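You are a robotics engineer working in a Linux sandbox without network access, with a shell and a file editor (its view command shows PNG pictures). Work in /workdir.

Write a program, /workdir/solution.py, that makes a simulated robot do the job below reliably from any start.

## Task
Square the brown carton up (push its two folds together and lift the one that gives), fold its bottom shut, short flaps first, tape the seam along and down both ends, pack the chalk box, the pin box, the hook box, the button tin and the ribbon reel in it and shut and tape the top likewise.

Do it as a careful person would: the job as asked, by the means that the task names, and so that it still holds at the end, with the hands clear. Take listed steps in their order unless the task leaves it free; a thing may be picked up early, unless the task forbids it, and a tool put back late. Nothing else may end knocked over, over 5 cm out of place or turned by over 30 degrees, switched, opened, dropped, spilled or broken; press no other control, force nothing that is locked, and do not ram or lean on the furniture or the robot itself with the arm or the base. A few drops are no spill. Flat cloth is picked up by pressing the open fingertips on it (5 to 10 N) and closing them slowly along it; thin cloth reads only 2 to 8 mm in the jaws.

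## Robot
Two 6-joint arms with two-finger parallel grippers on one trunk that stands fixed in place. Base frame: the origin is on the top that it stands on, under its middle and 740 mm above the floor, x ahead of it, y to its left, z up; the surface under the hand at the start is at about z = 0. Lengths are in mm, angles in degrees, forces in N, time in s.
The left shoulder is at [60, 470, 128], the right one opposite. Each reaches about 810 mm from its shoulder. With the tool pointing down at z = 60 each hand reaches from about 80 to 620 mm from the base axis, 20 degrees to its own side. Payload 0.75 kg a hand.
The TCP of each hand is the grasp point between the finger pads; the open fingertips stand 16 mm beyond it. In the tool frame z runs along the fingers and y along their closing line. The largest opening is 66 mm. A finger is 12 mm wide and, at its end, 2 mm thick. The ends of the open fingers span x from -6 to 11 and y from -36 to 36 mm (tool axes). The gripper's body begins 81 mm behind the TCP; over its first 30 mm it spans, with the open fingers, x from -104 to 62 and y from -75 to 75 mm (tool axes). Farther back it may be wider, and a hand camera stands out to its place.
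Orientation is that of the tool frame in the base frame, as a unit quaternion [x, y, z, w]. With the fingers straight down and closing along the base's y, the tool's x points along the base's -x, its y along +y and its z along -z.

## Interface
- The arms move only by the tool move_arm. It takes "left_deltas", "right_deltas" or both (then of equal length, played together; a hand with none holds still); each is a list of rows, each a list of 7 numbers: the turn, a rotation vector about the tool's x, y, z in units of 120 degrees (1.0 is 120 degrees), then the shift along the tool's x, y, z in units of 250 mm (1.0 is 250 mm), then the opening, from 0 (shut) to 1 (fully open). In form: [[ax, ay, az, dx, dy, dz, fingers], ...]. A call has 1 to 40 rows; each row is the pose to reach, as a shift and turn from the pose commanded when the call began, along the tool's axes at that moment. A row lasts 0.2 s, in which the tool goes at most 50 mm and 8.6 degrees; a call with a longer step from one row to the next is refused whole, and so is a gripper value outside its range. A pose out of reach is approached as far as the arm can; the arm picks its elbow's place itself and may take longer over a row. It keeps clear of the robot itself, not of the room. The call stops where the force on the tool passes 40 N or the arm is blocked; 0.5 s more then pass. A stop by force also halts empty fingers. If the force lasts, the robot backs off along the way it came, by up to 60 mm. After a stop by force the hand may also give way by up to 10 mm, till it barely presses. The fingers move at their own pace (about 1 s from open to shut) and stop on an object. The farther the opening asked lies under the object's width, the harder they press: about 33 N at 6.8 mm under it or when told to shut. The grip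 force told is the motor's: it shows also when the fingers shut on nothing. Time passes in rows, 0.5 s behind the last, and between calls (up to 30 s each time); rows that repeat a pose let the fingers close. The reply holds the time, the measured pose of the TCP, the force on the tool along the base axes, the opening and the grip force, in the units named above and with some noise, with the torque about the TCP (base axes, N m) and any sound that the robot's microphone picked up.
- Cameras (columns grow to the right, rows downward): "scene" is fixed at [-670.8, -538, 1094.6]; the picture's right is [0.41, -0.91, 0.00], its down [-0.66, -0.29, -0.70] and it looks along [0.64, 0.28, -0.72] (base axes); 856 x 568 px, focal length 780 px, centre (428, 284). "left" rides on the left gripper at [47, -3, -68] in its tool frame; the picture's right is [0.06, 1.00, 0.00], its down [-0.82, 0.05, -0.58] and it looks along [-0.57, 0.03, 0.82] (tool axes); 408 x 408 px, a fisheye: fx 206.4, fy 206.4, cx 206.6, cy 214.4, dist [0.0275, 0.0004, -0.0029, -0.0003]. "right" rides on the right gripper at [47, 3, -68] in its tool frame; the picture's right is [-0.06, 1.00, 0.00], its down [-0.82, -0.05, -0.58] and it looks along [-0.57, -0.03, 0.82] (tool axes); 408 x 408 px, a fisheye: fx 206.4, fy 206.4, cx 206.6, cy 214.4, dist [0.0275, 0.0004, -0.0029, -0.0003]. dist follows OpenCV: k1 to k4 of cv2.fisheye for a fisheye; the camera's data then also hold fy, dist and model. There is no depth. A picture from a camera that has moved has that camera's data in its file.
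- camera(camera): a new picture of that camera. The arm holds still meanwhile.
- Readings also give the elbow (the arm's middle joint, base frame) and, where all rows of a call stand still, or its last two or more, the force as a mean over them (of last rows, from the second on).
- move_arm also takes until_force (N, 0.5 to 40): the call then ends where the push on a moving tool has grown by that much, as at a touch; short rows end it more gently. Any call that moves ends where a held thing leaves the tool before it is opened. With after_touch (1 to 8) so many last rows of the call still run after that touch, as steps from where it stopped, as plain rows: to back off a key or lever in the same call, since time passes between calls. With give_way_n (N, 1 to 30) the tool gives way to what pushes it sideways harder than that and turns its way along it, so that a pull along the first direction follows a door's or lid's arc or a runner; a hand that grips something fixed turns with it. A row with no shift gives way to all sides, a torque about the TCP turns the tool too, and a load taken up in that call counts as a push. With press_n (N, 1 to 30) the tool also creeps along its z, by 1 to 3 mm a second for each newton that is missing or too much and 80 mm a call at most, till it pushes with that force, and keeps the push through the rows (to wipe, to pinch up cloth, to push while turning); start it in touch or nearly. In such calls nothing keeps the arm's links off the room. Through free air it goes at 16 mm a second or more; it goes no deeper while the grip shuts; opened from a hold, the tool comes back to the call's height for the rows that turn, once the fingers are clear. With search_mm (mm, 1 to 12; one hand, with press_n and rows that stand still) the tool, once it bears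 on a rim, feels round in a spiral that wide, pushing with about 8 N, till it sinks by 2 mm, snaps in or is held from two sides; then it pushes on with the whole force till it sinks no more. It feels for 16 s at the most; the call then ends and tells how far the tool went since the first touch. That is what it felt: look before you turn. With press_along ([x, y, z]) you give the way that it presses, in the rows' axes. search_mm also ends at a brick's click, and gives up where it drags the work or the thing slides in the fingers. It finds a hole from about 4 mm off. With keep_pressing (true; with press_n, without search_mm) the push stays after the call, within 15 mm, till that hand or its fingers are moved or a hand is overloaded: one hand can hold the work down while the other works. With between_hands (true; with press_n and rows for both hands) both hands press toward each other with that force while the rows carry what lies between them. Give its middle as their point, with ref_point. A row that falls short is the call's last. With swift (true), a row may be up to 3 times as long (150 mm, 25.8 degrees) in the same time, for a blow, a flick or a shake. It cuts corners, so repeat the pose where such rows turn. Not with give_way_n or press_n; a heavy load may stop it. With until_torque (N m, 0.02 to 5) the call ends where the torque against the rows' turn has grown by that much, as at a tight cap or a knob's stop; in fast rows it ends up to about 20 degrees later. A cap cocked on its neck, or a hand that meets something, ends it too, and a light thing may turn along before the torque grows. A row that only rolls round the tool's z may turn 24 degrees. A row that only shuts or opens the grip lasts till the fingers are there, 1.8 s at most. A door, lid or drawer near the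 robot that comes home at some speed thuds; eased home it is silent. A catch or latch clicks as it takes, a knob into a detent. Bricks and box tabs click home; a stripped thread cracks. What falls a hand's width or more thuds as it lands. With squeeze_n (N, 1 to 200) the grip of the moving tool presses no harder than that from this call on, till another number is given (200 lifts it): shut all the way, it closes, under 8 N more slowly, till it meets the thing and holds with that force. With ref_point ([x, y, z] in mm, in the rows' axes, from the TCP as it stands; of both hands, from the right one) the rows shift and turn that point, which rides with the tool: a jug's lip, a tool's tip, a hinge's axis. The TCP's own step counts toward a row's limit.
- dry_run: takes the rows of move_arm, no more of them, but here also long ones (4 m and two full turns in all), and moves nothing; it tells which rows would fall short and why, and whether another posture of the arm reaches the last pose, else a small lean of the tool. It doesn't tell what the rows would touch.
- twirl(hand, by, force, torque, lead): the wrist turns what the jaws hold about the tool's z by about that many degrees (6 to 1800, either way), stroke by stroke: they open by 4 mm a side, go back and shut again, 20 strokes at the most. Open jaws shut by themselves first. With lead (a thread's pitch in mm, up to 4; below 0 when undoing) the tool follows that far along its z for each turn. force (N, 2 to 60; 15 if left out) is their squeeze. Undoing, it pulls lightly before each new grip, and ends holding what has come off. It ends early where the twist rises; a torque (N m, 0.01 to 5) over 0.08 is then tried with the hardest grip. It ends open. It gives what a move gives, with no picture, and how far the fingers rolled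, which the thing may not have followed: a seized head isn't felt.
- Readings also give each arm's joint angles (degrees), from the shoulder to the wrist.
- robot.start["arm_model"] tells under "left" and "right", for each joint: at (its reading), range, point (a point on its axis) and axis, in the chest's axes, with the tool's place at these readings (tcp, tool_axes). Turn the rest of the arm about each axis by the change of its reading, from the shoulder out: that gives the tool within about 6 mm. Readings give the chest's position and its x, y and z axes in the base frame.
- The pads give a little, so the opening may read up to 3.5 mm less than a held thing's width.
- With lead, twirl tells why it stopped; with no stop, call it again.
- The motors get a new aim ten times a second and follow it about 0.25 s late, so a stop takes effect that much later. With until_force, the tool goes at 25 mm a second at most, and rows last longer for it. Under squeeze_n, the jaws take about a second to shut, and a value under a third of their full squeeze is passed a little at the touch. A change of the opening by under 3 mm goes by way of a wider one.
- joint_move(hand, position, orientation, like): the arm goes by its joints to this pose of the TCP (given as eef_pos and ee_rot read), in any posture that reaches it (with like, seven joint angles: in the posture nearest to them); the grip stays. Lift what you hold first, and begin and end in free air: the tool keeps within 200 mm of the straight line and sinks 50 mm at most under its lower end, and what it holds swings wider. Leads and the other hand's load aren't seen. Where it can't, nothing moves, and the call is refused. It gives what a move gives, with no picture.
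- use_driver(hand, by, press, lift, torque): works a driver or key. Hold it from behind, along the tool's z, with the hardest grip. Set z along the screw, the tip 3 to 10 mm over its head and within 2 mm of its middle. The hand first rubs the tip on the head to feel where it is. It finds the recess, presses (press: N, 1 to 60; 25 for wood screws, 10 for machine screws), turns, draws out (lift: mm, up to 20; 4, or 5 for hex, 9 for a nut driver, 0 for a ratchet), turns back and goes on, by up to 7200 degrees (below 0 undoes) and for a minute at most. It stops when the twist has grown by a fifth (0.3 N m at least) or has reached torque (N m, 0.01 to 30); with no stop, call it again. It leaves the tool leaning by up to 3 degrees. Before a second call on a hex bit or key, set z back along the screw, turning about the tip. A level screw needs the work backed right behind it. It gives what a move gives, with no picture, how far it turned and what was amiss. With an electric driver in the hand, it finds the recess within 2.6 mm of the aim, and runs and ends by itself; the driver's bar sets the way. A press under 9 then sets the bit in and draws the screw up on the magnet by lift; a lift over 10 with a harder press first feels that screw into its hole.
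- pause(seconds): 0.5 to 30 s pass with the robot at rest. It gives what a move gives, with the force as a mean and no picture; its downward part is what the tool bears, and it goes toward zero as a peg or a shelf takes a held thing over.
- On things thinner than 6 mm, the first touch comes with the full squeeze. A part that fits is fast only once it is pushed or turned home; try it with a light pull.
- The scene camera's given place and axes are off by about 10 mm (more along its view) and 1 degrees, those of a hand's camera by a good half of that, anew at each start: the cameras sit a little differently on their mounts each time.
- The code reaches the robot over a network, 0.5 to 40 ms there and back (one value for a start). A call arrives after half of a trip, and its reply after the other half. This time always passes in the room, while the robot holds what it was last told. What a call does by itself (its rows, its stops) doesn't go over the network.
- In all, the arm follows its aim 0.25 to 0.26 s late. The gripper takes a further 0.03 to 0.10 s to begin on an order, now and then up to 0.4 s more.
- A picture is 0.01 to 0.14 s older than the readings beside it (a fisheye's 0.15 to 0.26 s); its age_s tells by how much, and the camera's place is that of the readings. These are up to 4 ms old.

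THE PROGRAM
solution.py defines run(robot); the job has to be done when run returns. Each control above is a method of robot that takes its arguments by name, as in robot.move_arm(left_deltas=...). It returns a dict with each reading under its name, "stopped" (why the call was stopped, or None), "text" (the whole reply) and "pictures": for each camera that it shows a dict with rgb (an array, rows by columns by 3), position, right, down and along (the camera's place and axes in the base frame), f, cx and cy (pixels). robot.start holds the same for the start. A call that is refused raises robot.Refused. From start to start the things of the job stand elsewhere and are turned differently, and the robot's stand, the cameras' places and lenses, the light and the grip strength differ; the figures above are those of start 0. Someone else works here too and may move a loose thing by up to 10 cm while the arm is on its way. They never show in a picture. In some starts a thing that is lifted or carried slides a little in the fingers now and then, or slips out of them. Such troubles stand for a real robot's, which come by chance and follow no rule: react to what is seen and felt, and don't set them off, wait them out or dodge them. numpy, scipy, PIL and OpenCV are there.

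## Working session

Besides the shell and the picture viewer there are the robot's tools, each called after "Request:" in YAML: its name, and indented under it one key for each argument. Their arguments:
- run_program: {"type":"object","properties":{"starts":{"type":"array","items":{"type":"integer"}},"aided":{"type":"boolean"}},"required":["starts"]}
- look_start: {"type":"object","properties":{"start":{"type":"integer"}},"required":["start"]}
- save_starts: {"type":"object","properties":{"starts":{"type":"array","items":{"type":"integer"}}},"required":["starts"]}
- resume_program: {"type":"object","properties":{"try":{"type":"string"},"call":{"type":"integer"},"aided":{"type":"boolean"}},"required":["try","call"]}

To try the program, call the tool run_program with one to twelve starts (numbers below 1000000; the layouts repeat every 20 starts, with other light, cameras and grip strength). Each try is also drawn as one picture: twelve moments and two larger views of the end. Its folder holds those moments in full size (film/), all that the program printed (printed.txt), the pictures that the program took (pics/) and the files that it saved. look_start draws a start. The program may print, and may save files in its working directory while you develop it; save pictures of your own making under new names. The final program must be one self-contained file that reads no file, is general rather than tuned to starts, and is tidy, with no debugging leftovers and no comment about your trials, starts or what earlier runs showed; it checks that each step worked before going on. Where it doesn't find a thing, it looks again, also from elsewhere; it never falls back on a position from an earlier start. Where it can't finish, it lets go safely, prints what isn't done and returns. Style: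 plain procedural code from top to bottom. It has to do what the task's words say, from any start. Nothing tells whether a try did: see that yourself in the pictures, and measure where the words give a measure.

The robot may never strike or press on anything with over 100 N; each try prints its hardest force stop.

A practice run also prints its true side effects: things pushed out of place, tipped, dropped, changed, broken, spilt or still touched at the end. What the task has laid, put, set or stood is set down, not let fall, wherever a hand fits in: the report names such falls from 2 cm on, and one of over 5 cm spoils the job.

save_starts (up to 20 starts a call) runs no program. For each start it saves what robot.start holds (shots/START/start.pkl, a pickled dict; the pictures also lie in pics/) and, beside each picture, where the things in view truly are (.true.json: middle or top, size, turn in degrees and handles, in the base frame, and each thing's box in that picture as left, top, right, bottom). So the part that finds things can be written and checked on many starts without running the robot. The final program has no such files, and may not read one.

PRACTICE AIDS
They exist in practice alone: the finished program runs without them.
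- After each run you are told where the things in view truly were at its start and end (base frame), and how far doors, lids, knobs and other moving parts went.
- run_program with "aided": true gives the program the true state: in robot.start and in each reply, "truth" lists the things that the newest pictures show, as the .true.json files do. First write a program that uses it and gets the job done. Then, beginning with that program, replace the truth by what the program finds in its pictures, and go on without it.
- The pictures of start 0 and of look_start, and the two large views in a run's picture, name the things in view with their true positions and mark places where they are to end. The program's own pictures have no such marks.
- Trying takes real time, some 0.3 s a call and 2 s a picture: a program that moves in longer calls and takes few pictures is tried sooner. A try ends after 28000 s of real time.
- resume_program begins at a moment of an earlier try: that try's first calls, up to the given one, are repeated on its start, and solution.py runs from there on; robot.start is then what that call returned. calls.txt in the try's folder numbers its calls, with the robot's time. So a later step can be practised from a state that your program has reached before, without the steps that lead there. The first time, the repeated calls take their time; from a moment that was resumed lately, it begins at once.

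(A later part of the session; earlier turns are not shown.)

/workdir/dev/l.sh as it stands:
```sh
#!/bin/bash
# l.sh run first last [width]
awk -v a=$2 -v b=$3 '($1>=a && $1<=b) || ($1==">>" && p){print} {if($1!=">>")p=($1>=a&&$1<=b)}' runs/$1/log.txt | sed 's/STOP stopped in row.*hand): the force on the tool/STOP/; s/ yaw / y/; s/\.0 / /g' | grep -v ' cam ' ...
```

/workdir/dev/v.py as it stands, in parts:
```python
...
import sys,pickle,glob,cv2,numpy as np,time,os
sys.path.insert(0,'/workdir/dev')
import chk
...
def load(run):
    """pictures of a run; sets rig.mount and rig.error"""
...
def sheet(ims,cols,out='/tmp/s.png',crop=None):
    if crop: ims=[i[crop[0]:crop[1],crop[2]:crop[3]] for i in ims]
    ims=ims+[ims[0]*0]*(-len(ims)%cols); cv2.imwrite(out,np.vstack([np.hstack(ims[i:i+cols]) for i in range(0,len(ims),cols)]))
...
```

Request:
run_program:
  starts: [7,0,11,5]
  aided: true

```text
start 7: the program ran to its end; ended at 156 s after 109 calls; force stops 1, the hardest at 43 N; side effects: pk goods was pushed out of place; carton is still touched; picture: runs/057_start7/film.png
truly, at the start (base frame, mm): brown carton middle [68.0, -226.0, 2.0], turned -111.0 degrees; chalk box middle [256.0, 164.0, 26.0], turned -105.0 degrees; brown carton inside top [31.0, -212.0, 79.0], turned -111.0 degrees; pin box middle [125.0, 6.0, 23.0], turned -98.0 degrees; hook box middle [144.0, 104.0, 25.0], turned -102.0 degrees; button tin middle [220.0, -18.0, 26.0], turned -101.0 degrees; ribbon reel middle [240.0, 72.0, 26.0], turned -111.0 degrees; carton leaflet middle [402.0, -312.0, 133.0], turned -85.0 degrees; trimmings board middle [191.0, 83.0, 6.0], turned -101.0 degrees; brown carton left top flap middle [156.0, -221.0, 8.0], turned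 to 0.0 degrees (shut 90.0, open 0.0); brown carton left wall middle [81.0, -193.0, 8.0], turned to 2.0 degrees (shut 90.0, open 0.0); brown carton front top flap middle [147.0, -255.0, 2.0], turned to 0.0 degrees (shut 90.0, open 0.0); green t-shirt middle [583.0, 54.0, 29.0]; brown carton left bottom flap middle [6.0, -165.0, 8.0], turned to 0.0 degrees (shut 90.0, open 0.0); brown carton back top flap middle [94.0, -395.0, 11.0], turned to 0.0 degrees (shut 90.0, open 0.0); brown carton front bottom flap middle [-10.0, -196.0, 2.0], turned to 0.0 degrees (shut 90.0, open 0.0)
truly, at the end (base frame, mm): chalk box middle [214.0, 387.0, 26.0], turned -98.0 degrees; brown carton inside top [166.0, 9.0, 87.0], turned -122.0 degrees; pin box middle [103.0, 214.0, 23.0], turned -91.0 degrees; hook box middle [110.0, 314.0, 25.0], turned -95.0 degrees; button tin middle [200.0, 200.0, 26.0], turned -94.0 degrees; ribbon reel middle [209.0, 292.0, 26.0], turned -104.0 degrees; brown carton left wall middle [215.0, 15.0, 14.0], turned to 2.0 degrees (shut 90.0, open 0.0); brown carton left bottom flap middle [147.0, 58.0, 16.0], turned to 0.0 degrees (shut 90.0, open 0.0); brown carton right wall middle [98.0, -171.0, 22.0], turned to 2.0 degrees (shut 90.0, open 0.0); brown carton left top flap middle [283.0, -28.0, 13.0], turned to 0.0 degrees (shut 90.0, open 0.0); brown carton right bottom flap middle [30.0, -129.0, 23.0], turned to 0.1 degrees (shut 90.0, open 0.0); brown carton back wall middle [117.0, -141.0, 26.0], turned to 178.0 degrees (shut 90.0, open 0.0); brown carton front bottom flap middle [125.0, 30.0, 11.0], turned to 0.1 degrees (shut 90.0, open 0.0); brown carton back bottom flap middle [46.0, -97.0, 28.0], turned to 0.0 degrees (shut 90.0, open 0.0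); brown carton right top flap middle [166.0, -214.0, 20.0], turned to -0.0 degrees (shut 90.0, open 0.0); brown carton front top flap middle [267.0, -60.0, 8.0], turned to 0.2 degrees (shut 90.0, open 0.0)
truly, parts that move: brown carton left top flap turns from 90 (shut) to 0 (open) degrees: 0 at the start, 0 to 0 on the way, 0 at the end; brown carton left wall turns from 90 (shut) to 0 (open) degrees: 2 at the start, 2 to 2 on the way, 2 at the end; brown carton front top flap turns from 90 (shut) to 0 (open) degrees: 0 at the start, 0 to 0.2 on the way, 0.2 at the end; brown carton left bottom flap turns from 90 (shut) to 0 (open) degrees: 0 at the start, 0 to 0 on the way, 0 at the end; brown carton back top flap turns from 90 (shut) to 0 (open) degrees: 0 at the start, 0 to 0.5 on the way, 0.4 at the end; brown carton front bottom flap turns from 90 (shut) to 0 (open) degrees: 0 at the start, 0 to 0.1 on the way, 0.1 at the end; brown carton back wall turns from 90 (shut) to 0 (open) degrees: 178 at the start, 178 to 178 on the way, 178 at the end; brown carton back bottom flap turns from 90 (shut) to 0 (open) degrees: 0 at the start, 0 to 0 on the way, 0 at the end
  !109 open_sleeve stopped in row 3 (right hand): the force on the tool passed its limit at 43 N (the readings are from after the stop); the commanded pose is now the measured one 
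ngle, force), u)
                     ~~~~~~~~~~~^^^^^^^^^^^^^^^^^^^^^^
  File "solution.py", line 1469, in w
    try: r=fn(*a,**k)
           ~~^^^^^^^^
  File "solution.py", line 903, in open_sleeve
    move(left=shifted(touching[LEFT], level(load[LEFT]) * share - Z * 4),
    ~~~~^^^^^^^^^^^^^^^^^^^^^^^^^^^^^^^^^^^^^^^^^^^^^^^^^^^^^^^^^^^^^^^^^
         right=shifted(touching[RIGHT], load[RIGHT] * share + arc), mm=8, hold=1)
         ^^^^^^^^^^^^^^^^^^^^^^^^^^^^^^^^^^^^^^^^^^^^^^^^^^^^^^^^^^^^^^^^^^^^^^^^
  File "solution.py", line 234, in move
    return play(in_steps(ways, mm, deg), **options)
  File "solution.py", line 215, in play
    raise Trouble('the arm was stopped: ' + stopped)
<run_path>.Trouble: the arm was stopped: stopped in row 3 (right hand): the force on the tool passed its limit at 43 N (the readings are from after the stop); the commanded pose is now the measured one

start 0: the program ran to its end; ended at 506 s after 292 calls; force stops 1, the hardest at 40 N; side effects: pk goods was pushed out of place; carton front bottom is still touched; tape gun is still touched; picture: runs/057_start0/film.png
truly, at the start (base frame, mm): chalk box middle [176.0, -107.0, 26.0], turned 96.0 degrees; brown carton inside top [117.0, -301.0, 79.0], turned -89.0 degrees; pin box middle [241.0, 87.0, 23.0], turned 104.0 degrees; hook box middle [258.0, -11.0, 25.0], turned 100.0 degrees; button tin middle [143.0, 76.0, 26.0], turned 100.0 degrees; ribbon reel middle [157.0, -15.0, 26.0], turned 90.0 degrees; brown carton back top flap middle [244.0, -448.0, 11.0], turned to 0.0 degrees (shut 90.0, open 0.0); brown carton back wall middle [160.0, -450.0, 11.0], turned to 178.0 degrees (shut 90.0, open 0.0); carton leaflet middle [502.0, -362.0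, 133.0], turned -103.0 degrees; purple shorts middle [465.0, 284.0, 22.0]; brown carton front top flap middle [240.0, -298.0, 2.0], turned to 0.0 degrees (shut 90.0, open 0.0); red tape gun middle [179.0, -627.0, 29.0], turned 2.0 degrees; brown carton left top flap middle [236.0, -263.0, 8.0], turned to 0.0 degrees (shut 90.0, open 0.0); brown carton back bottom flap middle [76.0, -452.0, 11.0], turned to 0.0 degrees (shut 90.0, open 0.0); brown carton left wall middle [156.0, -265.0, 8.0], turned to 2.0 degrees (shut 90.0, open 0.0); brown carton front bottom flap middle [73.0, -302.0, 2.0], turned to 0.0 degrees (shut 90.0, open 0.0)
truly, at the end (base frame, mm): brown carton middle [192.0, 122.0, 122.0], turned -167.0 degrees; chalk box middle [211.0, 202.0, 26.0], turned 124.0 degrees; brown carton inside top [209.0, 47.0, 161.0], turned -167.0 degrees; pin box middle [180.0, 401.0, 23.0], turned 131.0 degrees; hook box middle [240.0, 321.0, 25.0], turned 127.0 degrees; button tin middle [99.0, 347.0, 26.0], turned 127.0 degrees; ribbon reel middle [153.0, 272.0, 26.0], turned 117.0 degrees; brown carton right bottom flap middle [135.0, 28.0, 163.0], turned to 90.2 degrees (shut 90.0, open 0.0); red tape gun middle [363.0, 67.0, 294.0], turned -35.0 degrees; brown carton right wall middle [97.0, 21.0, 121.0], turned to 87.4 degrees (shut 90.0, open 0.0); brown carton front bottom flap middle [201.0, 84.0, 169.0], turned to 87.7 degrees (shut 90.0, open 0.0); brown carton back bottom flap middle [226.0, -51.0, 198.0], turned to -35.8 degrees (shut 90.0, open 0.0); brown carton back wall middle [220.0, -29.0, 121.0], turned to 92.6 degrees (shut 90.0, open 0.0); brown carton right top flap middle [97.0, 21.0, 42.0], turned to -0.0 degrees (shut 90.0, open 0.0);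 brown carton left bottom flap middle [278.0, 64.0, 163.0], turned to 90.9 degrees (shut 90.0, open 0.0); brown carton front top flap middle [192.0, 122.0, 38.0], turned to -1.0 degrees (shut 90.0, open 0.0)
truly, parts that move: brown carton back top flap turns from 90 (shut) to 0 (open) degrees: 0 at the start, -0.6 to 7.1 on the way, 3.1 at the end; brown carton back wall turns from 90 (shut) to 0 (open) degrees: 178 at the start, 45 to 178 on the way, 92.6 at the end; brown carton front top flap turns from 90 (shut) to 0 (open) degrees: 0 at the start, -4.6 to 1.8 on the way, -1 at the end; brown carton left top flap turns from 90 (shut) to 0 (open) degrees: 0 at the start, 0 to 0 on the way, 0 at the end; brown carton back bottom flap turns from 90 (shut) to 0 (open) degrees: 0 at the start, -68 to 0 on the way, -35.8 at the end; brown carton left wall turns from 90 (shut) to 0 (open) degrees: 2 at the start, 2 to 135 on the way, 87.4 at the end; brown carton front bottom flap turns from 90 (shut) to 0 (open) degrees: 0 at the start, -60.9 to 90.3 on the way, 87.7 at the end; brown carton left bottom flap turns from 90 (shut) to 0 (open) degrees: 0 at the start, 0 to 150.4 on the way, 90.9 at the end
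147-175 open_sleeve t251 c 197,-34,77 yaw 58 v 84,-54,0 lW=82
176-182 overbend t293 c 214,-6,80 yaw 63 v 89,-46,0 lW=93
185-191 push_past_pole t312 in 111,-128,79 yaw -118.0 lW=70
192-201 stand_on_top t333 c 208,-13,122 yaw 12 v 0,1,-100 lW=79
205-212 spread_long_flaps t355 c 208,-12,122 yaw 2 v 0,0,-100 bB=-36 fB=-32 lW=97
216-239 fold_short_flaps t403 c 205,-15,122 yaw -1 v 0,0,-100 bB=-36 fB=-31 lB=96 lW=87 rB=96
243-248 fold_long_flaps t428 c 203,54,122 yaw 10 v 0,0,-100 bB=-28 fB=48 lB=91 lW=87 rB=90
253-257 hold_long_flaps t444 c 206,43,121 yaw 11 v 0,0,-100 bB=-28 bT=7 fB=90 fT=-5 lB=91 lW=87 rB=90
  !287 tape_seam None right hand out of reach, approached as far as the arm can: row 13 (row 13: the arm is stretched; short by 17.0 mm and 4.0 degrees)
  grip true 142,37,116 0,2,-1 seen 109,34,150 0,0,0
  !291 tape_seam None right hand out of reach, approached as far as the arm can: row 1 (row 1: the arm is stretched; short by 6.0 mm and 1.0 degrees)
ile "solution.py", line 1469, in w
    try: r=fn(*a,**k)
           ~~^^^^^^^^
  File "solution.py", line 1142, in tape_seam
    move(right=[at(*step) for step in UP_FAR_END], mm=7, deg=2.5, hold=1)
    ~~~~^^^^^^^^^^^^^^^^^^^^^^^^^^^^^^^^^^^^^^^^^^^^^^^^^^^^^^^^^^^^^^^^^
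  File "solution.py", line 234, in move
    return play(in_steps(ways, mm, deg), **options)
  File "solution.py", line 207, in play
    rig.reading = rig.robot.move_arm(**rows, **options)
                  ~~~~~~~~~~~~~~~~~~^^^^^^^^^^^^^^^^^^^
  File "solution.py", line 1370, in w
    r=fn(**k); DEV.n+=1; T={t['name']:t for t in r.get('truth',[])}; lab='/'.join(DEV.label)
           ~~~~~~~~~~~~^^
Refused: row 1 steps farther than a row can; nothing moved

start 11: the program ran to its end; ended at 402 s after 219 calls; force stops 0; side effects: pk goods was pushed out of place; carton front bottom is still touched; tape gun is still touched; picture: runs/057_start11/film.png
truly, at the start (base frame, mm): brown carton middle [138.0, -253.0, 2.0], turned -92.0 degrees; chalk box middle [188.0, 60.0, 26.0], turned 87.0 degrees; brown carton inside top [99.0, -251.0, 79.0], turned -92.0 degrees; pin box middle [282.0, 242.0, 23.0], turned 95.0 degrees; hook box middle [284.0, 142.0, 25.0], turned 91.0 degrees; button tin middle [184.0, 246.0, 26.0], turned 91.0 degrees; ribbon reel middle [184.0, 154.0, 26.0], turned 81.0 degrees; carton leaflet middle [470.0, -345.0, 133.0], turned -90.0 degrees; trimmings board middle [234.0, 153.0, 6.0], turned 91.0 degrees; brown carton front top flap middle [222.0, -256.0, 2.0], turned to 0.0 degrees (shut 90.0, open 0.0); brown carton left top flap middle [220.0, -221.0, 8.0], turned to 0.0 degrees (shut 90.0, open 0.0); brown carton back top flap middle [216.0, -406.0, 11.0], turned to 0.0 degrees (shut 90.0, open 0.0); brown carton left wall middle [140.0, -217.0, 8.0], turned to 2.0 degrees (shut 90.0, open 0.0); brown carton back wall middle [132.0, -402.0, 11.0], turned to 178.0 degrees (shut 90.0, open 0.0); green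 t-shirt middle [633.0, 4.0, 29.0]; purple shorts middle [465.0, 284.0, 22.0]
truly, at the end (base frame, mm): brown carton middle [170.0, 110.0, 121.0], turned -165.0 degrees; chalk box middle [158.0, 196.0, 26.0], turned 97.0 degrees; brown carton inside top [190.0, 36.0, 161.0], turned -165.0 degrees; pin box middle [236.0, 376.0, 23.0], turned 100.0 degrees; hook box middle [247.0, 277.0, 25.0], turned 96.0 degrees; button tin middle [143.0, 360.0, 26.0], turned 95.0 degrees; ribbon reel middle [146.0, 279.0, 26.0], turned 86.0 degrees; brown carton right bottom flap middle [116.0, 14.0, 163.0], turned to 90.2 degrees (shut 90.0, open 0.0); brown carton right wall middle [79.0, 5.0, 121.0], turned to 87.4 degrees (shut 90.0, open 0.0); red tape gun middle [358.0, 67.0, 269.0], turned -44.0 degrees; brown carton front bottom flap middle [180.0, 73.0, 167.0], turned to 90.3 degrees (shut 90.0, open 0.0); brown carton back bottom flap middle [207.0, -51.0, 203.0], turned to -16.6 degrees (shut 90.0, open 0.0); brown carton back wall middle [204.0, -40.0, 121.0], turned to 92.6 degrees (shut 90.0, open 0.0); brown carton right top flap middle [79.0, 5.0, 41.0], turned to -0.1 degrees (shut 90.0, open 0.0); brown carton left bottom flap middle [258.0, 56.0, 163.0], turned to 90.2 degrees (shut 90.0, open 0.0); brown carton back top flap middle [203.0, -35.0, 37.0], turned to 7.4 degrees (shut 90.0, open 0.0)
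truly, parts that move: brown carton front top flap turns from 90 (shut) to 0 (open) degrees: 0 at the start, -4.6 to 1.3 on the way, -4.1 at the end; brown carton left top flap turns from 90 (shut) to 0 (open) degrees: 0 at the start, 0 to 0 on the way, 0 at the end; brown carton back top flap turns from 90 (shut) to 0 (open) degrees: 0 at the start, 0 to 7.8 on the way, 7.4 at the end; brown carton left wall turns from 90 (shut) to 0 (open) degrees: 2 at the start, 2 to 135 on the way, 87.4 at the end; brown carton back wall turns from 90 (shut) to 0 (open) degrees: 178 at the start, 45 to 178 on the way, 92.6 at the end; brown carton left bottom flap turns from 90 (shut) to 0 (open) degrees: 0 at the start, -1.2 to 148.8 on the way, 90.2 at the end; brown carton front bottom flap turns from 90 (shut) to 0 (open) degrees: 0 at the start, -65.5 to 90.3 on the way, 90.3 at the end; brown carton back bottom flap turns from 90 (shut) to 0 (open) degrees: 0 at the start, -67.9 to 0 on the way, -16.6 at the end
90-118 open_sleeve t171 c 186,-32,80 yaw 56 v 82,-57,0 lW=86
119-125 overbend t214 c 198,-15,80 yaw 57 v 83,-55,0 lW=93
128-134 push_past_pole t232 c 104,-161,78 yaw 57 v 84,-55,0 lW=85
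135-144 stand_on_top t253 c 203,-15,122 yaw 12 v 1,0,-100 lW=83
148-155 spread_long_flaps t275 c 198,-16,122 yaw 11 v 0,0,-100 bB=-36 fB=-35 lW=84
159-182 fold_short_flaps t318 c 197,-15,122 yaw 12 v 0,0,-100 bB=-36 fB=-34 lB=95 lW=87 rB=96
186-191 fold_long_flaps t344 c 184,46,122 yaw 14 v 0,0,-100 bB=-18 fB=38 lB=90 lW=87 rB=90
194-198 hold_long_flaps t358 in 190,35,161 yaw -165.0 bB=-18 bT=8 fB=90 fT=-5 lB=90 rB=90
  grip true 151,39,118 0,1,-1 seen 109,34,150 0,0,0
  !218 tape_seam None right hand out of reach, approached as far as the arm can: row 1 (row 1: the arm is stretched; short by 4.0 mm and 0.0 degrees)
ile "solution.py", line 1469, in w
    try: r=fn(*a,**k)
           ~~^^^^^^^^
  File "solution.py", line 1142, in tape_seam
    move(right=[at(*step) for step in UP_FAR_END], mm=7, deg=2.5, hold=1)
    ~~~~^^^^^^^^^^^^^^^^^^^^^^^^^^^^^^^^^^^^^^^^^^^^^^^^^^^^^^^^^^^^^^^^^
  File "solution.py", line 234, in move
    return play(in_steps(ways, mm, deg), **options)
  File "solution.py", line 207, in play
    rig.reading = rig.robot.move_arm(**rows, **options)
                  ~~~~~~~~~~~~~~~~~~^^^^^^^^^^^^^^^^^^^
  File "solution.py", line 1370, in w
    r=fn(**k); DEV.n+=1; T={t['name']:t for t in r.get('truth',[])}; lab='/'.join(DEV.label)
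           ~~~~~~~~~~~~^^
Refused: row 1 steps farther than a row can; nothing moved

start 5: the program ran to its end; ended at 149 s after 93 calls; force stops 0; side effects: pk goods was pushed out of place; picture: runs/057_start5/film.png
truly, at the start (base frame, mm): chalk box middle [364.0, -40.0, 26.0], turned 179.0 degrees; brown carton inside top [83.0, -274.0, 79.0], turned -66.0 degrees; pin box middle [180.0, 50.0, 23.0], turned -174.0 degrees; hook box middle [280.0, 54.0, 25.0], turned -178.0 degrees; button tin middle [178.0, -48.0, 26.0], turned -178.0 degrees; ribbon reel middle [270.0, -46.0, 26.0], turned 172.0 degrees; brown carton back top flap middle [257.0, -361.0, 11.0], turned to 0.0 degrees (shut 90.0, open 0.0); brown carton back wall middle [180.0, -395.0, 11.0], turned to 178.0 degrees (shut 90.0, open 0.0); carton leaflet middle [475.0, -335.0, 133.0], turned -94.0 degrees; purple shorts middle [465.0, 284.0, 22.0]; brown carton back bottom flap middle [104.0, -429.0, 11.0], turned to 0.0 degrees (shut 90.0, open 0.0); brown carton front top flap middle [196.0, -224.0, 2.0], turned to 0.0 degrees (shut 90.0, open 0.0); red tape gun middle [170.0, -683.0, 29.0], turned -18.0 degrees; brown carton left top flap middle [178.0, -194.0, 8.0], turned to 0.0 degrees (shut 90.0, open 0.0); brown carton left wall middle [105.0, -226.0, 8.0], turned to 2.0 degrees (shut 90.0, open 0.0); brown carton front bottom flap middle [43.0, -292.0, 2.0], turned to 0.0 degrees (shut 90.0, open 0.0)
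truly, at the end (base frame, mm): chalk box middle [320.0, 244.0, 26.0], turned -138.0 degrees; brown carton inside top [83.0, -274.0, 79.0], turned -66.0 degrees; pin box middle [124.0, 185.0, 23.0], turned -130.0 degrees; hook box middle [192.0, 256.0, 25.0], turned -134.0 degrees; button tin middle [191.0, 112.0, 26.0], turned -134.0 degrees; ribbon reel middle [257.0, 177.0, 26.0], turned -144.0 degrees; thread stand base middle [525.0, -345.0, 638.0], turned -90.0 degrees; trimmings board middle [221.0, 213.0, 6.0], turned -134.0 degrees; carton leaflet middle [475.0, -335.0, 133.0], turned -94.0 degrees; purple shorts middle [465.0, 285.0, 22.0]; brown carton back top flap middle [257.0, -361.0, 11.0], turned to 0.0 degrees (shut 90.0, open 0.0); brown carton back wall middle [180.0, -395.0, 11.0], turned to 178.0 degrees (shut 90.0, open 0.0); brown carton front top flap middle [196.0, -224.0, 2.0], turned to 0.0 degrees (shut 90.0, open 0.0); brown carton left top flap middle [178.0, -194.0, 8.0], turned to 0.0 degrees (shut 90.0, open 0.0)
truly, parts that move: brown carton back top flap turns from 90 (shut) to 0 (open) degrees: 0 at the start, 0 to 0 on the way, 0 at the end; brown carton back wall turns from 90 (shut) to 0 (open) degrees: 178 at the start, 178 to 178 on the way, 178 at the end; brown carton back bottom flap turns from 90 (shut) to 0 (open) degrees: 0 at the start, 0 to 0 on the way, 0 at the end; brown carton front top flap turns from 90 (shut) to 0 (open) degrees: 0 at the start, 0 to 0 on the way, 0 at the end; brown carton left top flap turns from 90 (shut) to 0 (open) degrees: 0 at the start, 0 to 0 on the way, 0 at the end; brown carton left wall turns from 90 (shut) to 0 (open) degrees: 2 at the start, 2 to 2 on the way, 2 at the end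; brown carton front bottom flap turns from 90 (shut) to 0 (open) degrees: 0 at the start, 0 to 0 on the way, 0 at the end; brown carton left bottom flap turns from 90 (shut) to 0 (open) degrees: 0 at the start, 0 to 0 on the way, 0 at the end
  39 item chalk box err 5,-4,-90 m0.53 BAD
  NOT SEEN ribbon reel
  67 see ribbon reel err 1003,1,0 m0.00 pics 12 val 0,0,0,0,0 true  BAD
  !90 slide_board/see_goods stopped in row 9 (left hand): the arm was blocked; the commanded pose is now the measured one the left upper arm leant on something, up to 20 N
  NOT SEEN board
  !91 slide_board/see_goods None the left upper arm leant on something, up to 8 N
  !93 slide_board/see_goods stopped in row 10 (left hand): the arm was blocked; the commanded pose is now the measured one the left upper arm leant on something, up to 31 N
          ~~~^^^^^^^^^^^^^^^^^^^^^^^^^^^^^^^^^^^^^^^^^^^^^^
  File "solution.py", line 1426, in see
    say('  NOT SEEN',name); f,views=Fit(Pose(near.p+X*999,near.R),np.zeros(5),0),take(near,0)
                                                                                 ~~~~^^^^^^^^
  File "solution.py", line 681, in look_down_on
    + look_from(left=viewpoint(LEFT, place.p, distance, 10, aside + 15, X + Y)))
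      ~~~~~~~~~^^^^^^^^^^^^^^^^^^^^^^^^^^^^^^^^^^^^^^^^^^^^^^^^^^^^^^^^^^^^^^^^
  File "solution.py", line 659, in look_from
    swing(**poses, hold=2)
    ~~~~~^^^^^^^^^^^^^^^^^
  File "solution.py", line 256, in swing
    return play(paths, **options)
  File "solution.py", line 215, in play
    raise Trouble('the arm was stopped: ' + stopped)
<run_path>.Trouble: the arm was stopped: stopped in row 10 (left hand): the arm was blocked; the commanded pose is now the measured one
```

```bash
cd /workdir; grep -h ">>" runs/057_start0/log.txt | grep -v " item " | cut -c1-170; dev/l.sh 057_start7 82 109 150
```

```text
>> cal [-0.7, -0.2, 0.1, 3.7, -2.3, 2.1, 0.0, 0.3, -0.1, -1.5, -3.4, -0.4] [-1.2, -0.1, -0.1, 1.6, 0.8, 1.5, 0.1, 0.3, 0.1, -0.8, -2.0, -3.9]
>>   39 see board err 4,-3,-1 m0.86 pics 4 val  true 
>>   43 see ribbon reel err 5,-2,0 m0.81 pics 2 val  true 
>>   66 see board err 6,-3,0 m0.87 pics 2 val  true 
>>   78 see chalk box err 6,-3,-1 m0.80 pics 6 val  true 
>>   92 see board err 6,-3,-1 m0.85 pics 2 val  true 
>>   94 see carton err -1,1,1 m0.73 pics 1 val 2 true 2
>>   109 see carton err 0,3,0 m0.74 pics 1 val 2 true 2
>>   131 see carton err 1,3,-1 m0.57 pics 1 val 2 true 2
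>>   146 see carton err 1,4,-1 m0.60 pics 1 val 2 true 2
>> 147-175 open_sleeve t251 c 197,-34,77 yaw 58 v 84,-54,0 lW=82
>> 176-182 overbend t293 c 214,-6,80 yaw 63 v 89,-46,0 lW=93
>>   184 see carton err 5,1,-1 m0.78 pics 1 val 93 true 93
>>   191 see carton err 6,6,0 m0.77 pics 1 val 68 true 70
>> 185-191 push_past_pole t312 in 111,-128,79 yaw -118.0 lW=70
>> 192-201 stand_on_top t333 c 208,-13,122 yaw 12 v 0,1,-100 lW=79
>>   204 see carton err 5,-5,4 m0.69 pics 2 val 10,-1,4,2,0 true -11 1 -1 1 0
>> 205-212 spread_long_flaps t355 c 208,-12,122 yaw 2 v 0,0,-100 bB=-36 fB=-32 lW=97
>>   215 see carton err 5,-6,-3 m0.65 pics 2 val -7,-32,-23,2,-1 true 7 -32 -36 1 0
>> 216-239 fold_short_flaps t403 c 205,-15,122 yaw -1 v 0,0,-100 bB=-36 fB=-31 lB=96 lW=87 rB=96
>>   242 see carton err 3,3,0 m0.72 pics 2 val 2,-26,-36,90,90 true -3 -31 -36 96 96
>> 243-248 fold_long_flaps t428 c 203,54,122 yaw 10 v 0,0,-100 bB=-28 fB=48 lB=91 lW=87 rB=90
>>   252 see carton err 5,-4,1 m0.80 pics 2 val 2,53,91,90,92 true -3 48 -28 91 90
>> 253-257 hold_long_flaps t444 c 206,43,121 yaw 11 v 0,0,-100 bB=-28 bT=7 fB=90 fT=-5 lB=91 lW=87 rB=90
>>   259 see carton err 3,6,1 m0.77 pics 1 val 3,93,89,92,90 true 0 90 -28 91 90
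>>   no truth tape gun m0.82 KeyError('red tape gun')
>>   275 see tape gun err -5,0,0 m0.87 pics 1 val  true 
>>   grip true 142,37,116 0,2,-1 seen 109,34,150 0,0,0
>> ile "solution.py", line 1469, in w
82 see_sleeve t125 r 152,-94,303 e 0,3,-9 F 1,1,-1 w65 | in 148,-21,79 y-119 lW=2  
>>   83 see carton err -3,0,-1 m0.65 pics 1 val 2 true 2
84 open_sleeve t129 l 234,89,113 e -4,5,1 F -2,2,0 w0 | r 28,-280,114 e -1,1,-2 F -1,2,0 w0 | in 148,-21,79 y-119 lW=2  
85 open_sleeve t130 l 236,82,43 e -1,-2,6 F 0,0,2 w0 | r 28,-280,42 e -1,2,1 F 0,0,1 w0 | in 148,-21,79 y-119 lW=2  
86 open_sleeve t131 l 235,85,35 e -3,1,-2 F -1,2,0 w0 | r 30,-283,40 e 1,-1,-1 F -1,1,0 w0 | in 148,-21,79 y-119 lW=2  
87 open_sleeve t133 l 236,84,13 e -2,0,21 F 1,-3,1 w0 | in 148,-21,79 y-119 lW=2 STOP changed  
88 open_sleeve t135 r 29,-282,18 e 0,0,22 F 0,-3,9 w0 | in 148,-21,79 y-119 lW=2 STOP changed 
89 open_sleeve t136 l 236,83,13 e -1,-1,4 F -2,4,6 w0 | r 30,-283,19 e 1,-1,-2 F -1,1,-2 w0 | in 148,-21,79 y-119 lW=2  
90 open_sleeve t137 r 30,-284,20 e 1,-2,-1 F 0,0,-1 w0 | in 148,-21,79 y-119 lW=2  
91 squeeze_folds t138 l 236,83,13 e -1,-1,4 F -3,4,6 w0 | r 30,-276,23 e 0,0,1 F 0,-1,0 w0 | in 148,-21,79 y-119 lW=2  
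92 squeeze_folds t139 l 236,83,13 e -1,-1,4 F -2,4,6 w0 | r 34,-273,22 e -1,-2,1 F 0,-2,1 w0 | in 148,-21,79 y-119 lW=2  
93 squeeze_folds t140 l 236,83,13 e -1,-1,4 F -3,5,6 w0 | r 37,-268,21 e -1,-2,1 F 0,-1,0 w0 | in 148,-21,79 y-119 lW=2  
94 squeeze_folds t141 l 236,83,13 e -1,-1,4 F -3,5,6 w0 | r 39,-263,22 e -2,-2,2 F 0,-1,1 w0 | in 149,-19,79 y-119 lW=2  
95 squeeze_folds t142 l 236,83,13 e -1,-1,4 F -2,5,6 w0 | r 43,-258,20 e -1,-3,1 F 0,-3,0 w0 | in 153,-14,80 y-119 lW=2  
96 squeeze_folds t143 l 236,83,13 e -1,-1,4 F -2,5,7 w0 | r 46,-252,21 e -1,-2,1 F 0,-2,0 w0 | in 157,-9,79 y-119 lW=2  
97 squeeze_folds t144 l 240,85,13 e 3,1,4 F 0,3,5 w0 | r 47,-249,20 e -3,-4,0 F -2,-5,0 w0 | in 158,-6,79 y-119 lW=2  
98 squeeze_folds t145 l 242,84,13 e 13,3,4 F 4,4,7 w0 | r 47,-247,20 e -6,-7,-1 F -4,-9,0 w0 | in 160,-5,81 y-119 lW=2  
99 squeeze_folds t146 l 242,84,13 e 18,4,4 F 6,2,7 w0 | r 48,-248,19 e -7,-10,-3 F -4,-12,0 w0 | in 160,-5,80 y-119 lW=2  
100 squeeze_folds t146 l 242,84,13 e 18,5,4 F 6,6,7 w0 | r 49,-248,19 e -8,-13,-4 F -7,-15,0 w0 | in 160,-6,80 y-119 lW=2  
101 squeeze_folds t147 l 242,84,13 e 19,7,4 F 6,6,8 w0 | r 49,-248,20 e -9,-16,-5 F -7,-18,0 w0 | in 160,-5,81 y-119 lW=2  
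102 squeeze_folds t148 l 242,85,13 e 20,8,4 F 5,10,9 w0 | r 48,-247,20 e -10,-18,-6 F -10,-20,0 w0 | in 160,-5,80 y-119 lW=2  
103 open_sleeve t149 l 242,85,13 e 20,8,4 F 4,12,10 w0 | r 48,-247,23 e -11,-18,-10 F -9,-15,-3 w0 | in 160,-4,81 y-119 lW=2  
104 open_sleeve t150 l 242,85,13 e 20,8,4 F 6,11,11 w0 | r 48,-247,30 e -11,-19,-11 F -9,-17,-2 w0 | in 160,-3,84 y-119 lW=2  
105 open_sleeve t151 l 242,85,13 e 18,7,4 F 4,10,10 w0 | r 48,-246,41 e -11,-18,-10 F -11,-19,-1 w0 | in 161,-1,86 y-119 lW=2  
106 open_sleeve t152 l 243,86,13 e 13,6,4 F 2,10,7 w0 | r 49,-243,61 e -11,-15,-9 F -9,-16,-1 w0 | in 164,5,92 y-120 lW=2  
107 open_sleeve t154 l 244,87,13 e 8,5,4 F 0,9,7 w0 | r 49,-237,83 e -12,-12,-8 F -8,-14,0 w0 | in 168,12,98 y-120 lW=2  
108 open_sleeve t155 l 246,90,13 e 10,8,4 F -1,18,13 w0 | r 47,-222,116 e -26,-18,-6 F -16,-30,7 w0 | in 172,25,106 y-122 lW=2  
109 open_sleeve t156 l 250,92,13 e 14,10,4 F 2,0,0 w0 | r 46,-216,121 e -42,-39,-25 F 1,3,0 w0 | in 170,15,95 y-122 lW=2 STOP passed  
>> ngle, force), u)
```

```bash
cd /workdir; dev/l.sh 057_start0 163 191 135;  dev/l.sh 057_start11 106 125 135; ls runs/057_start7 runs/057_start7/film
```

```text
163 squeeze_folds t236 l 239,78,13 e 4,3,4 F 0,7,9 w0 | r 49,-253,19 e -6,-13,-5 F -6,-15,4 w0 | in 156,-14,80 y-119 lW=2  
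164 squeeze_folds t237 l 239,78,13 e 6,5,4 F -1,11,12 w0 | r 49,-253,19 e -8,-16,-6 F -5,-15,0 w0 | in 157,-14,80 y-119 lW=2  
165 squeeze_folds t238 l 239,78,13 e 7,7,4 F -1,12,12 w0 | r 51,-254,19 e -8,-19,-7 F -7,-18,0 w0 | in 157,-14,80 y-119 lW=2  
166 squeeze_folds t239 l 239,78,14 e 8,8,4 F 0,17,13 w0 | r 51,-254,19 e -9,-22,-8 F -9,-21,0 w0 | in 157,-14,80 y-119 lW=2  
167 open_sleeve t240 l 239,78,14 e 8,8,4 F -1,16,13 w0 | r 51,-253,22 e -9,-21,-12 F -9,-17,-2 w0 | in 157,-13,81 y-119 lW=2  
168 open_sleeve t241 l 239,78,13 e 8,8,4 F -3,16,13 w0 | r 50,-253,30 e -10,-22,-13 F -9,-19,-2 w0 | in 158,-11,83 y-119 lW=2  
169 open_sleeve t242 l 239,78,13 e 7,7,4 F -1,17,12 w0 | r 50,-252,40 e -10,-21,-12 F -9,-18,-1 w0 | in 159,-9,86 y-119 lW=2  
170 open_sleeve t243 l 239,78,14 e 5,5,4 F -2,13,11 w0 | r 51,-251,59 e -9,-18,-12 F -8,-16,-1 w0 | in 161,-6,92 y-119 lW=2  
171 open_sleeve t244 l 240,79,13 e 3,3,4 F -3,12,10 w0 | r 51,-246,81 e -12,-16,-10 F -9,-18,0 w0 | in 164,0,98 y-120 lW=2  
172 open_sleeve t246 l 249,85,13 e 12,9,4 F 1,18,12 w0 | r 54,-228,112 e -21,-19,-10 F -14,-28,6 w0 | in 174,16,106 y-122 lW=2  
173 open_sleeve t248 l 261,89,13 e 24,13,4 F 5,12,10 w0 | r 87,-187,143 e -3,-5,-3 F -1,-5,-1 w0 | in 177,1,85 y-122 lW=51  
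174 open_sleeve t250 l 259,87,13 e 22,11,4 F 5,10,9 w0 | r 104,-154,158 e -4,-4,-3 F -1,-5,-1 w0 | in 171,-3,82 y-123 lW=71  
175 open_sleeve t251 l 258,86,14 e 21,10,4 F 5,8,7 w0 | r 116,-134,163 e -3,-3,-2 F -1,-4,2 w0 | c 197,-34,77 y58 v 84,-54,0 lW=82  
>> 147-175 open_sleeve t251 c 197,-34,77 y58 v 84,-54,0 lW=82
176 overbend t254 r 138,-108,166 e -13,-4,14 F -7,-13,20 w0 | c 206,-24,83 y59 v 86,-52,0 lW=93  
177 overbend t257 l 288,172,171 e -3,1,-8 F -2,0,-2 w0 | c 205,-20,80 y60 v 87,-50,0 lW=94  
178 overbend t259 r 170,-66,136 e -3,-2,-1 F -1,-5,0 w0 | in 173,1,79 y-120 lW=116  
179 overbend t262 r 194,-23,108 e -13,-18,33 F 0,5,6 w0 | in 177,9,79 y-118 lB=4 lW=135 STOP change 
180 overbend t288 l 289,171,173 e -3,0,-7 F 0,0,0 w0 | r 194,-23,108 e 0,0,0 F 0,1,0 w0 | in 177,8,79 y-117 lB=3 lW=135  
181 overbend t292 r 124,-148,172 e 2,1,-1 F 1,3,1 w0 | c 214,-6,80 y63 v 89,-46,0 lW=93  
182 overbend t293 r 113,-167,248 e 1,-1,-6 F 1,0,-2 w0 | c 214,-6,80 y63 v 89,-46,0 lW=93  
>> 176-182 overbend t293 c 214,-6,80 y63 v 89,-46,0 lW=93
183 see_sleeve t297 r 150,-124,371 e -1,0,-4 F 0,0,-2 w66 | c 214,-6,80 y63 v 89,-46,0 lW=93  
>>   184 see carton err 5,1,-1 m0.78 pics 1 val 93 true 93
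185 push_past_pole t301 l 293,136,105 e -2,0,-2 F 0,0,1 w66 | c 214,-6,80 y63 v 89,-46,0 lW=93  
186 push_past_pole t302 l 283,118,45 e -2,-1,-2 F 1,-1,2 w66 | c 214,-6,80 y63 v 89,-46,0 lW=93  
187 push_past_pole t303 l 282,119,44 e -3,0,-3 F 0,0,0 w66 | c 214,-6,80 y63 v 89,-46,0 lW=93  
188 push_past_pole t307 l 197,-43,41 e 0,5,-5 F -1,4,1 w66 | in 111,-128,79 y-118 lW=70  
189 push_past_pole t310 l 258,180,150 e 1,-3,-6 F 2,-2,-1 w66 | in 111,-128,79 y-118 lW=70  
190 see_sleeve t312 r 103,-242,379 e -1,-2,1 F 1,2,3 w66 | in 111,-128,79 y-118 lW=70  
>>   191 see carton err 6,6,0 m0.77 pics 1 val 68 true 70
>> 185-191 push_past_pole t312 in 111,-128,79 y-118 lW=70
106 squeeze_folds t157 l 250,77,15 e 20,6,4 F 5,8,9 w0 | r 41,-250,20 e -7,-12,-3 F -5,-13,0 w0 | in 155,-10,79 y-124 lW=2  
107 squeeze_folds t158 l 250,76,15 e 21,8,4 F 5,9,9 w0 | r 41,-249,19 e -8,-14,-5 F -7,-15,0 w0 | in 155,-10,80 y-124 lW=2  
108 squeeze_folds t158 l 250,76,15 e 22,9,4 F 6,10,11 w0 | r 41,-248,19 e -10,-17,-6 F -9,-17,-1 w0 | in 155,-9,80 y-124 lW=2  
109 squeeze_folds t159 l 250,76,15 e 22,10,4 F 4,14,11 w0 | r 41,-249,20 e -11,-19,-6 F -10,-20,-1 w0 | in 155,-9,81 y-124 lW=2  
110 open_sleeve t160 l 250,76,15 e 22,10,4 F 4,14,12 w0 | r 42,-249,24 e -11,-20,-10 F -9,-15,-3 w0 | in 156,-9,82 y-124 lW=2  
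111 open_sleeve t161 l 250,76,15 e 22,10,4 F 5,13,10 w0 | r 41,-248,31 e -12,-19,-10 F -10,-16,-2 w0 | in 156,-7,84 y-124 lW=2  
112 open_sleeve t162 l 250,76,15 e 20,9,4 F 5,11,10 w0 | r 41,-247,42 e -12,-18,-10 F -10,-16,-1 w0 | in 158,-5,87 y-124 lW=2  
113 open_sleeve t164 l 250,77,15 e 14,7,4 F 2,10,6 w0 | r 41,-244,60 e -12,-15,-10 F -10,-15,-1 w0 | in 160,-1,92 y-124 lW=2  
114 open_sleeve t165 l 252,79,15 e 8,5,4 F -1,10,7 w0 | r 44,-238,83 e -12,-13,-8 F -8,-13,0 w0 | in 165,6,98 y-124 lW=2  
115 open_sleeve t167 l 253,81,15 e 10,7,4 F 0,12,9 w0 | r 64,-211,121 e -4,-5,-2 F -1,-5,-1 w0 | in 159,-5,82 y-124 lW=43  
116 open_sleeve t168 l 253,80,15 e 10,7,4 F -1,10,8 w0 | r 81,-184,145 e -3,-4,-1 F -3,-4,0 w0 | in 157,-5,80 y-124 lW=60  
117 open_sleeve t170 l 253,80,15 e 10,7,4 F -2,12,10 w0 | r 101,-152,162 e -2,-4,1 F -2,-5,3 w0 | in 157,-6,81 y-124 lW=77  
118 open_sleeve t171 l 253,80,15 e 10,7,4 F -2,10,8 w0 | r 114,-132,167 e -2,-3,1 F 0,-4,1 w0 | c 186,-32,80 y56 v 82,-57,0 lW=86  
>> 90-118 open_sleeve t171 c 186,-32,80 y56 v 82,-57,0 lW=86
119 overbend t174 r 129,-110,167 e -9,-5,15 F -6,-14,20 w0 | c 192,-25,83 y55 v 82,-57,0 lW=94  
120 overbend t177 l 299,169,172 e -3,2,-9 F 0,-1,-2 w0 | c 194,-22,80 y56 v 83,-56,0 lW=95  
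121 overbend t179 r 161,-67,141 e -2,-1,4 F -1,-2,6 w0 | in 160,-1,79 y-124 lW=117  
122 overbend t183 r 183,-30,113 e -15,-22,38 F 2,6,4 w0 | in 162,6,79 y-124 lB=5 lW=135 STOP change 
123 overbend t208 l 299,169,174 e -2,2,-7 F 0,0,0 w0 | r 183,-31,113 e 0,-1,0 F 1,1,1 w0 | in 162,5,79 y-124 lB=4 lW=135  
124 overbend t212 r 108,-154,173 e 2,0,-1 F 2,4,0 w0 | c 198,-15,80 y56 v 83,-55,0 lW=93  
125 overbend t214 r 97,-172,249 e 2,-2,-5 F 0,0,0 w0 | c 198,-15,80 y57 v 83,-55,0 lW=93  
>> 119-125 overbend t214 c 198,-15,80 y57 v 83,-55,0 lW=93
runs/057_start7:
calls.pkl
calls.txt
film
film.png
fits.pkl
log.txt
pics
pics.pkl
printed.txt
rig.pkl
solution.py

runs/057_start7/film:
00_0s.png
01_14s.png
02_28s.png
03_53s.png
04_71s.png
05_82s.png
06_88s.png
07_101s.png
08_113s.png
09_129s.png
10_144s.png
11_156s.png
```

```bash
cd /workdir; dev/l.sh 057_start11 183 192 190; dev/l.sh 057_start0 243 248 190; dev/l.sh 052_start7 150 158 190; ls runs/057_start11/film
```

```text
183 see_carton t321 l 202,134,402 e -1,4,2 F 2,-2,2 w66 | r 203,-160,397 e 2,-1,-4 F 2,3,2 w66 | c 197,-15,122 y12 v 0,0,-100 bB=-36 fB=-34 lB=95 lW=87 rB=96  
>>   185 see carton err 3,1,2 m0.78 pics 2 val 3,-32,-35,92,94 true -3 -34 -36 95 96
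186 fold_long_flaps t324 l 169,160,294 e 0,4,2 F 1,-3,2 w56 | r 247,-179,294 e -4,0,2 F 0,1,2 w56 | c 197,-15,122 y12 v 0,0,-100 bB=-36 fB=-34 lB=95 lW=87 rB=96  
187 fold_long_flaps t325 l 170,159,184 e 0,3,7 F 0,0,1 w56 | r 250,-179,178 e -1,0,1 F 0,1,2 w56 | c 197,-15,122 y12 v 0,0,-100 bB=-36 fB=-34 lB=95 lW=87 rB=96  
188 fold_long_flaps t326 l 168,157,173 e -1,1,-4 F -1,2,-1 w56 | r 250,-178,175 e -1,0,-2 F 0,0,0 w56 | c 197,-15,122 y11 v 0,0,-100 bB=-36 fB=-34 lB=95 lW=87 rB=96  
189 fold_long_flaps t333 l 203,20,182 e 4,-2,4 F 1,-2,5 w56 | r 220,-60,173 e -1,1,0 F 0,0,1 w56 | c 185,45,121 y14 v 0,0,-100 bB=-18 fB=65 lB=92 lW=88 rB=90  
190 fold_long_flaps t342 l 202,21,181 e 3,-1,3 F 1,-1,5 w55 | r 220,-61,172 e -1,0,-2 F 0,-1,1 w56 | c 185,46,121 y14 v 0,0,-100 bB=-18 fB=66 lB=94 lW=88 rB=90  
191 fold_long_flaps t344 l 189,79,252 e 2,-4,-7 F -1,-3,1 w55 | c 184,46,122 y14 v 0,0,-100 bB=-18 fB=38 lB=90 lW=87 rB=90  
>> 186-191 fold_long_flaps t344 c 184,46,122 y14 v 0,0,-100 bB=-18 fB=38 lB=90 lW=87 rB=90
192 see_carton t346 l 203,124,395 e 1,0,-5 F -1,2,-2 w65 | c 184,46,122 y14 v 0,0,-100 bB=-18 fB=38 lB=90 lW=87 rB=90  
243 fold_long_flaps t408 l 222,163,298 e -2,2,6 F 1,-3,2 w56 | r 212,-185,294 e -2,-1,2 F 1,1,2 w56 | c 205,-14,122 y-2 v 0,0,-100 bB=-36 fB=-31 lB=96 lW=87 rB=96  
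244 fold_long_flaps t409 l 225,163,189 e 2,3,12 F 1,0,2 w56 | r 212,-184,181 e -2,0,4 F 0,0,1 w56 | c 205,-14,122 y-2 v 0,0,-100 bB=-36 fB=-31 lB=96 lW=87 rB=96  
245 fold_long_flaps t410 l 224,161,175 e 1,0,-2 F 0,0,1 w56 | r 212,-184,174 e -2,0,-3 F 0,-2,-1 w56 | c 205,-14,122 y-2 v 0,0,-100 bB=-36 fB=-31 lB=96 lW=87 rB=96  
246 fold_long_flaps t417 l 200,20,180 e 1,-2,2 F 1,-1,5 w56 | r 220,-61,173 e -1,0,-1 F 1,0,1 w56 | c 196,32,122 y15 v 0,0,-100 bB=-28 fB=88 lB=91 lW=87 rB=90  
247 fold_long_flaps t426 l 200,21,178 e 1,-1,0 F 0,0,4 w56 | r 220,-61,171 e -2,0,-3 F 0,0,1 w56 | c 196,33,122 y15 v 0,0,-100 bB=-28 fB=89 lB=91 lW=87 rB=90  
248 fold_long_flaps t428 l 221,85,244 e -1,0,-16 F 0,-1,-2 w56 | c 203,54,122 y10 v 0,0,-100 bB=-28 fB=48 lB=91 lW=87 rB=90  
>> 243-248 fold_long_flaps t428 c 203,54,122 y10 v 0,0,-100 bB=-28 fB=48 lB=91 lW=87 rB=90
00_0s.png
01_22s.png
02_53s.png
03_81s.png
04_100s.png
05_122s.png
06_148s.png
07_174s.png
08_236s.png
09_295s.png
10_351s.png
11_402s.png
```

```bash
cd /workdir; dev/l.sh 057_start5 32 93 150 | sed 's/| in .*lW=2/|/' | grep -v "^.. .*cam " | cut -c1-120 | awk 'NR<=48 || />>/'; python3 - <<'EOF'
import sys; sys.path.insert(0,'/workdir/dev')
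from v import *
E=load('057_start5')[20:]
sheet([cv2.putText(cv2.resize(e['pic']['rgb'][:260,:,::-1],None,fx=0.8,fy=0.8,interpolation=cv2.INTER_AREA),str(e['n']),(2,14),0,0.5,(0,255,0)) for e in E],5)
EOF
```

```text
32 see_goods t52 l 238,100,300 e -2,0,0 F 0,0,0 w66 | in 83,-274,79 y-66   
34 see_goods t55 l 288,178,279 e 1,-1,-6 F 2,-2,2 w66 | in 83,-274,79 y-66   
36 see_goods t61 l 298,71,287 e -1,2,-4 F -2,3,-3 w66 | in 83,-274,79 y-66   
38 see_goods t65 l 368,96,266 e 1,0,-3 F 1,-2,2 w66 | in 83,-274,79 y-66   
>>   39 see board err 4,-3,0 m0.63 pics 4 val  true 
>>   39 item chalk box err 5,-4,-90 m0.53 BAD
40 see_goods t71 l 339,5,221 e 0,0,-3 F 0,-1,1 w66 |  
42 see_goods t75 l 386,33,213 e -1,1,-4 F -3,4,-1 w66 | in 83,-274,79 y-66   
>>   43 item chalk box err 3,-2,0 m0.76
>>   43 see chalk box err 3,-2,0 m0.76 pics 2 val  true 
>>   43 item button tin err 3,0,0 m0.68
>>   43 item hook box err 4,-1,0 m0.61
>>   43 item ribbon reel err 4,1,0 m0.32
44 see_goods t79 l 260,-12,213 e 1,-2,-16 F 0,-1,-1 w66 |  
46 see_goods t82 l 311,12,217 e -1,1,-4 F -2,3,-2 w66 |  
>>   47 item ribbon reel err 10,-7,0 m0.25 BAD
>>   47 item ribbon reel err 3,-1,0 m0.35
48 see_goods t86 l 297,5,210 e 3,0,-16 F 1,-3,1 w66 |  
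50 see_goods t89 l 346,23,204 e 1,1,-5 F -4,4,-1 w66 |  
>>   51 item ribbon reel err 12,11,0 m0.31 BAD
>>   51 item ribbon reel err 4,0,0 m0.36
52 see_goods t93 l 234,-23,211 e 2,-1,-16 F 2,-5,1 w66 |  
54 see_goods t96 l 286,-1,210 e 2,-1,-17 F 0,0,-2 w66 |  
>>   55 item ribbon reel err 2,-1,0 m0.42
>>   55 item ribbon reel err 2,-1,0 m0.39
56 see_goods t100 l 313,11,215 e -1,1,-5 F -2,4,-2 w66 |  
58 see_goods t103 l 364,27,194 e 0,1,-5 F -4,4,-1 w66 |  
>>   59 item ribbon reel err 4,0,0 m0.33
>>   59 item ribbon reel err 5,5,0 m0.37
60 see_goods t107 l 273,-9,211 e 1,-3,-17 F 2,-3,0 w66 |  
62 see_goods t110 l 325,14,213 e 1,1,-4 F 0,0,1 w66 |  
>>   63 item ribbon reel err 3,-1,0 m0.40
>>   63 item ribbon reel err -4,1,0 m0.28
>>   NOT SEEN ribbon reel
64 see_goods t113 l 262,-11,212 e 2,-1,-16 F 2,-4,1 w66 |  
66 see_goods t117 l 312,12,216 e 0,1,-5 F -3,4,-2 w66 |  
>>   67 see ribbon reel err 1003,1,0 m0.00 pics 12 val 0,0,0,0,0 true  BAD
>>   67 item pin box err 4,0,1 m0.73
68 drag t121 l 361,49,83 e 0,3,-15 F 3,-4,-1 w56 | B 270,4 -178 in 83,-274,79 y-66 lW=2  
69 drag t122 l 362,47,48 e 2,1,0 F 1,0,1 w56 | B 270,4 -178 in 83,-274,79 y-66 lW=2  
70 drag t123 l 360,47,43 e -1,1,-5 F 0,-2,1 w56 | B 270,4 -178 in 83,-274,79 y-66 lW=2  
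71 drag t125 l 361,46,29 e 0,0,26 F 1,-1,1 w56 | B 270,4 -178 in 83,-274,79 y-66 lW=2 STOP changed  
72 drag t125 l 361,45,29 e 0,-1,12 F -1,1,12 w56 | B 270,4 -178 in 83,-274,79 y-66 lW=2  
73 drag t126 l 363,44,29 e 2,-2,17 F -3,3,18 w56 | B 270,4 -178 in 83,-274,79 y-66 lW=2  
74 drag t127 l 352,62,29 e 4,-7,15 F 3,-6,12 w56 | B 264,16 -175 in 83,-274,79 y-66 lW=2  
75 drag t128 l 341,85,29 e 7,-10,19 F 4,-7,15 w56 | B 259,31 -172 in 83,-274,79 y-66 lW=2  
76 drag t129 l 329,107,29 e 9,-11,20 F 4,-7,18 w56 | B 253,47 -169 in 83,-274,79 y-66 lW=2  
77 drag t130 l 317,130,28 e 9,-12,19 F 4,-8,17 w56 | B 244,65 -166 in 83,-274,79 y-66 lW=2  
>>   NOT SEEN board
>>           ~~~^^^^^^^^^^^^^^^^^^^^^^^^^^^^^^^^^^^^^^^^^^^^^^
```

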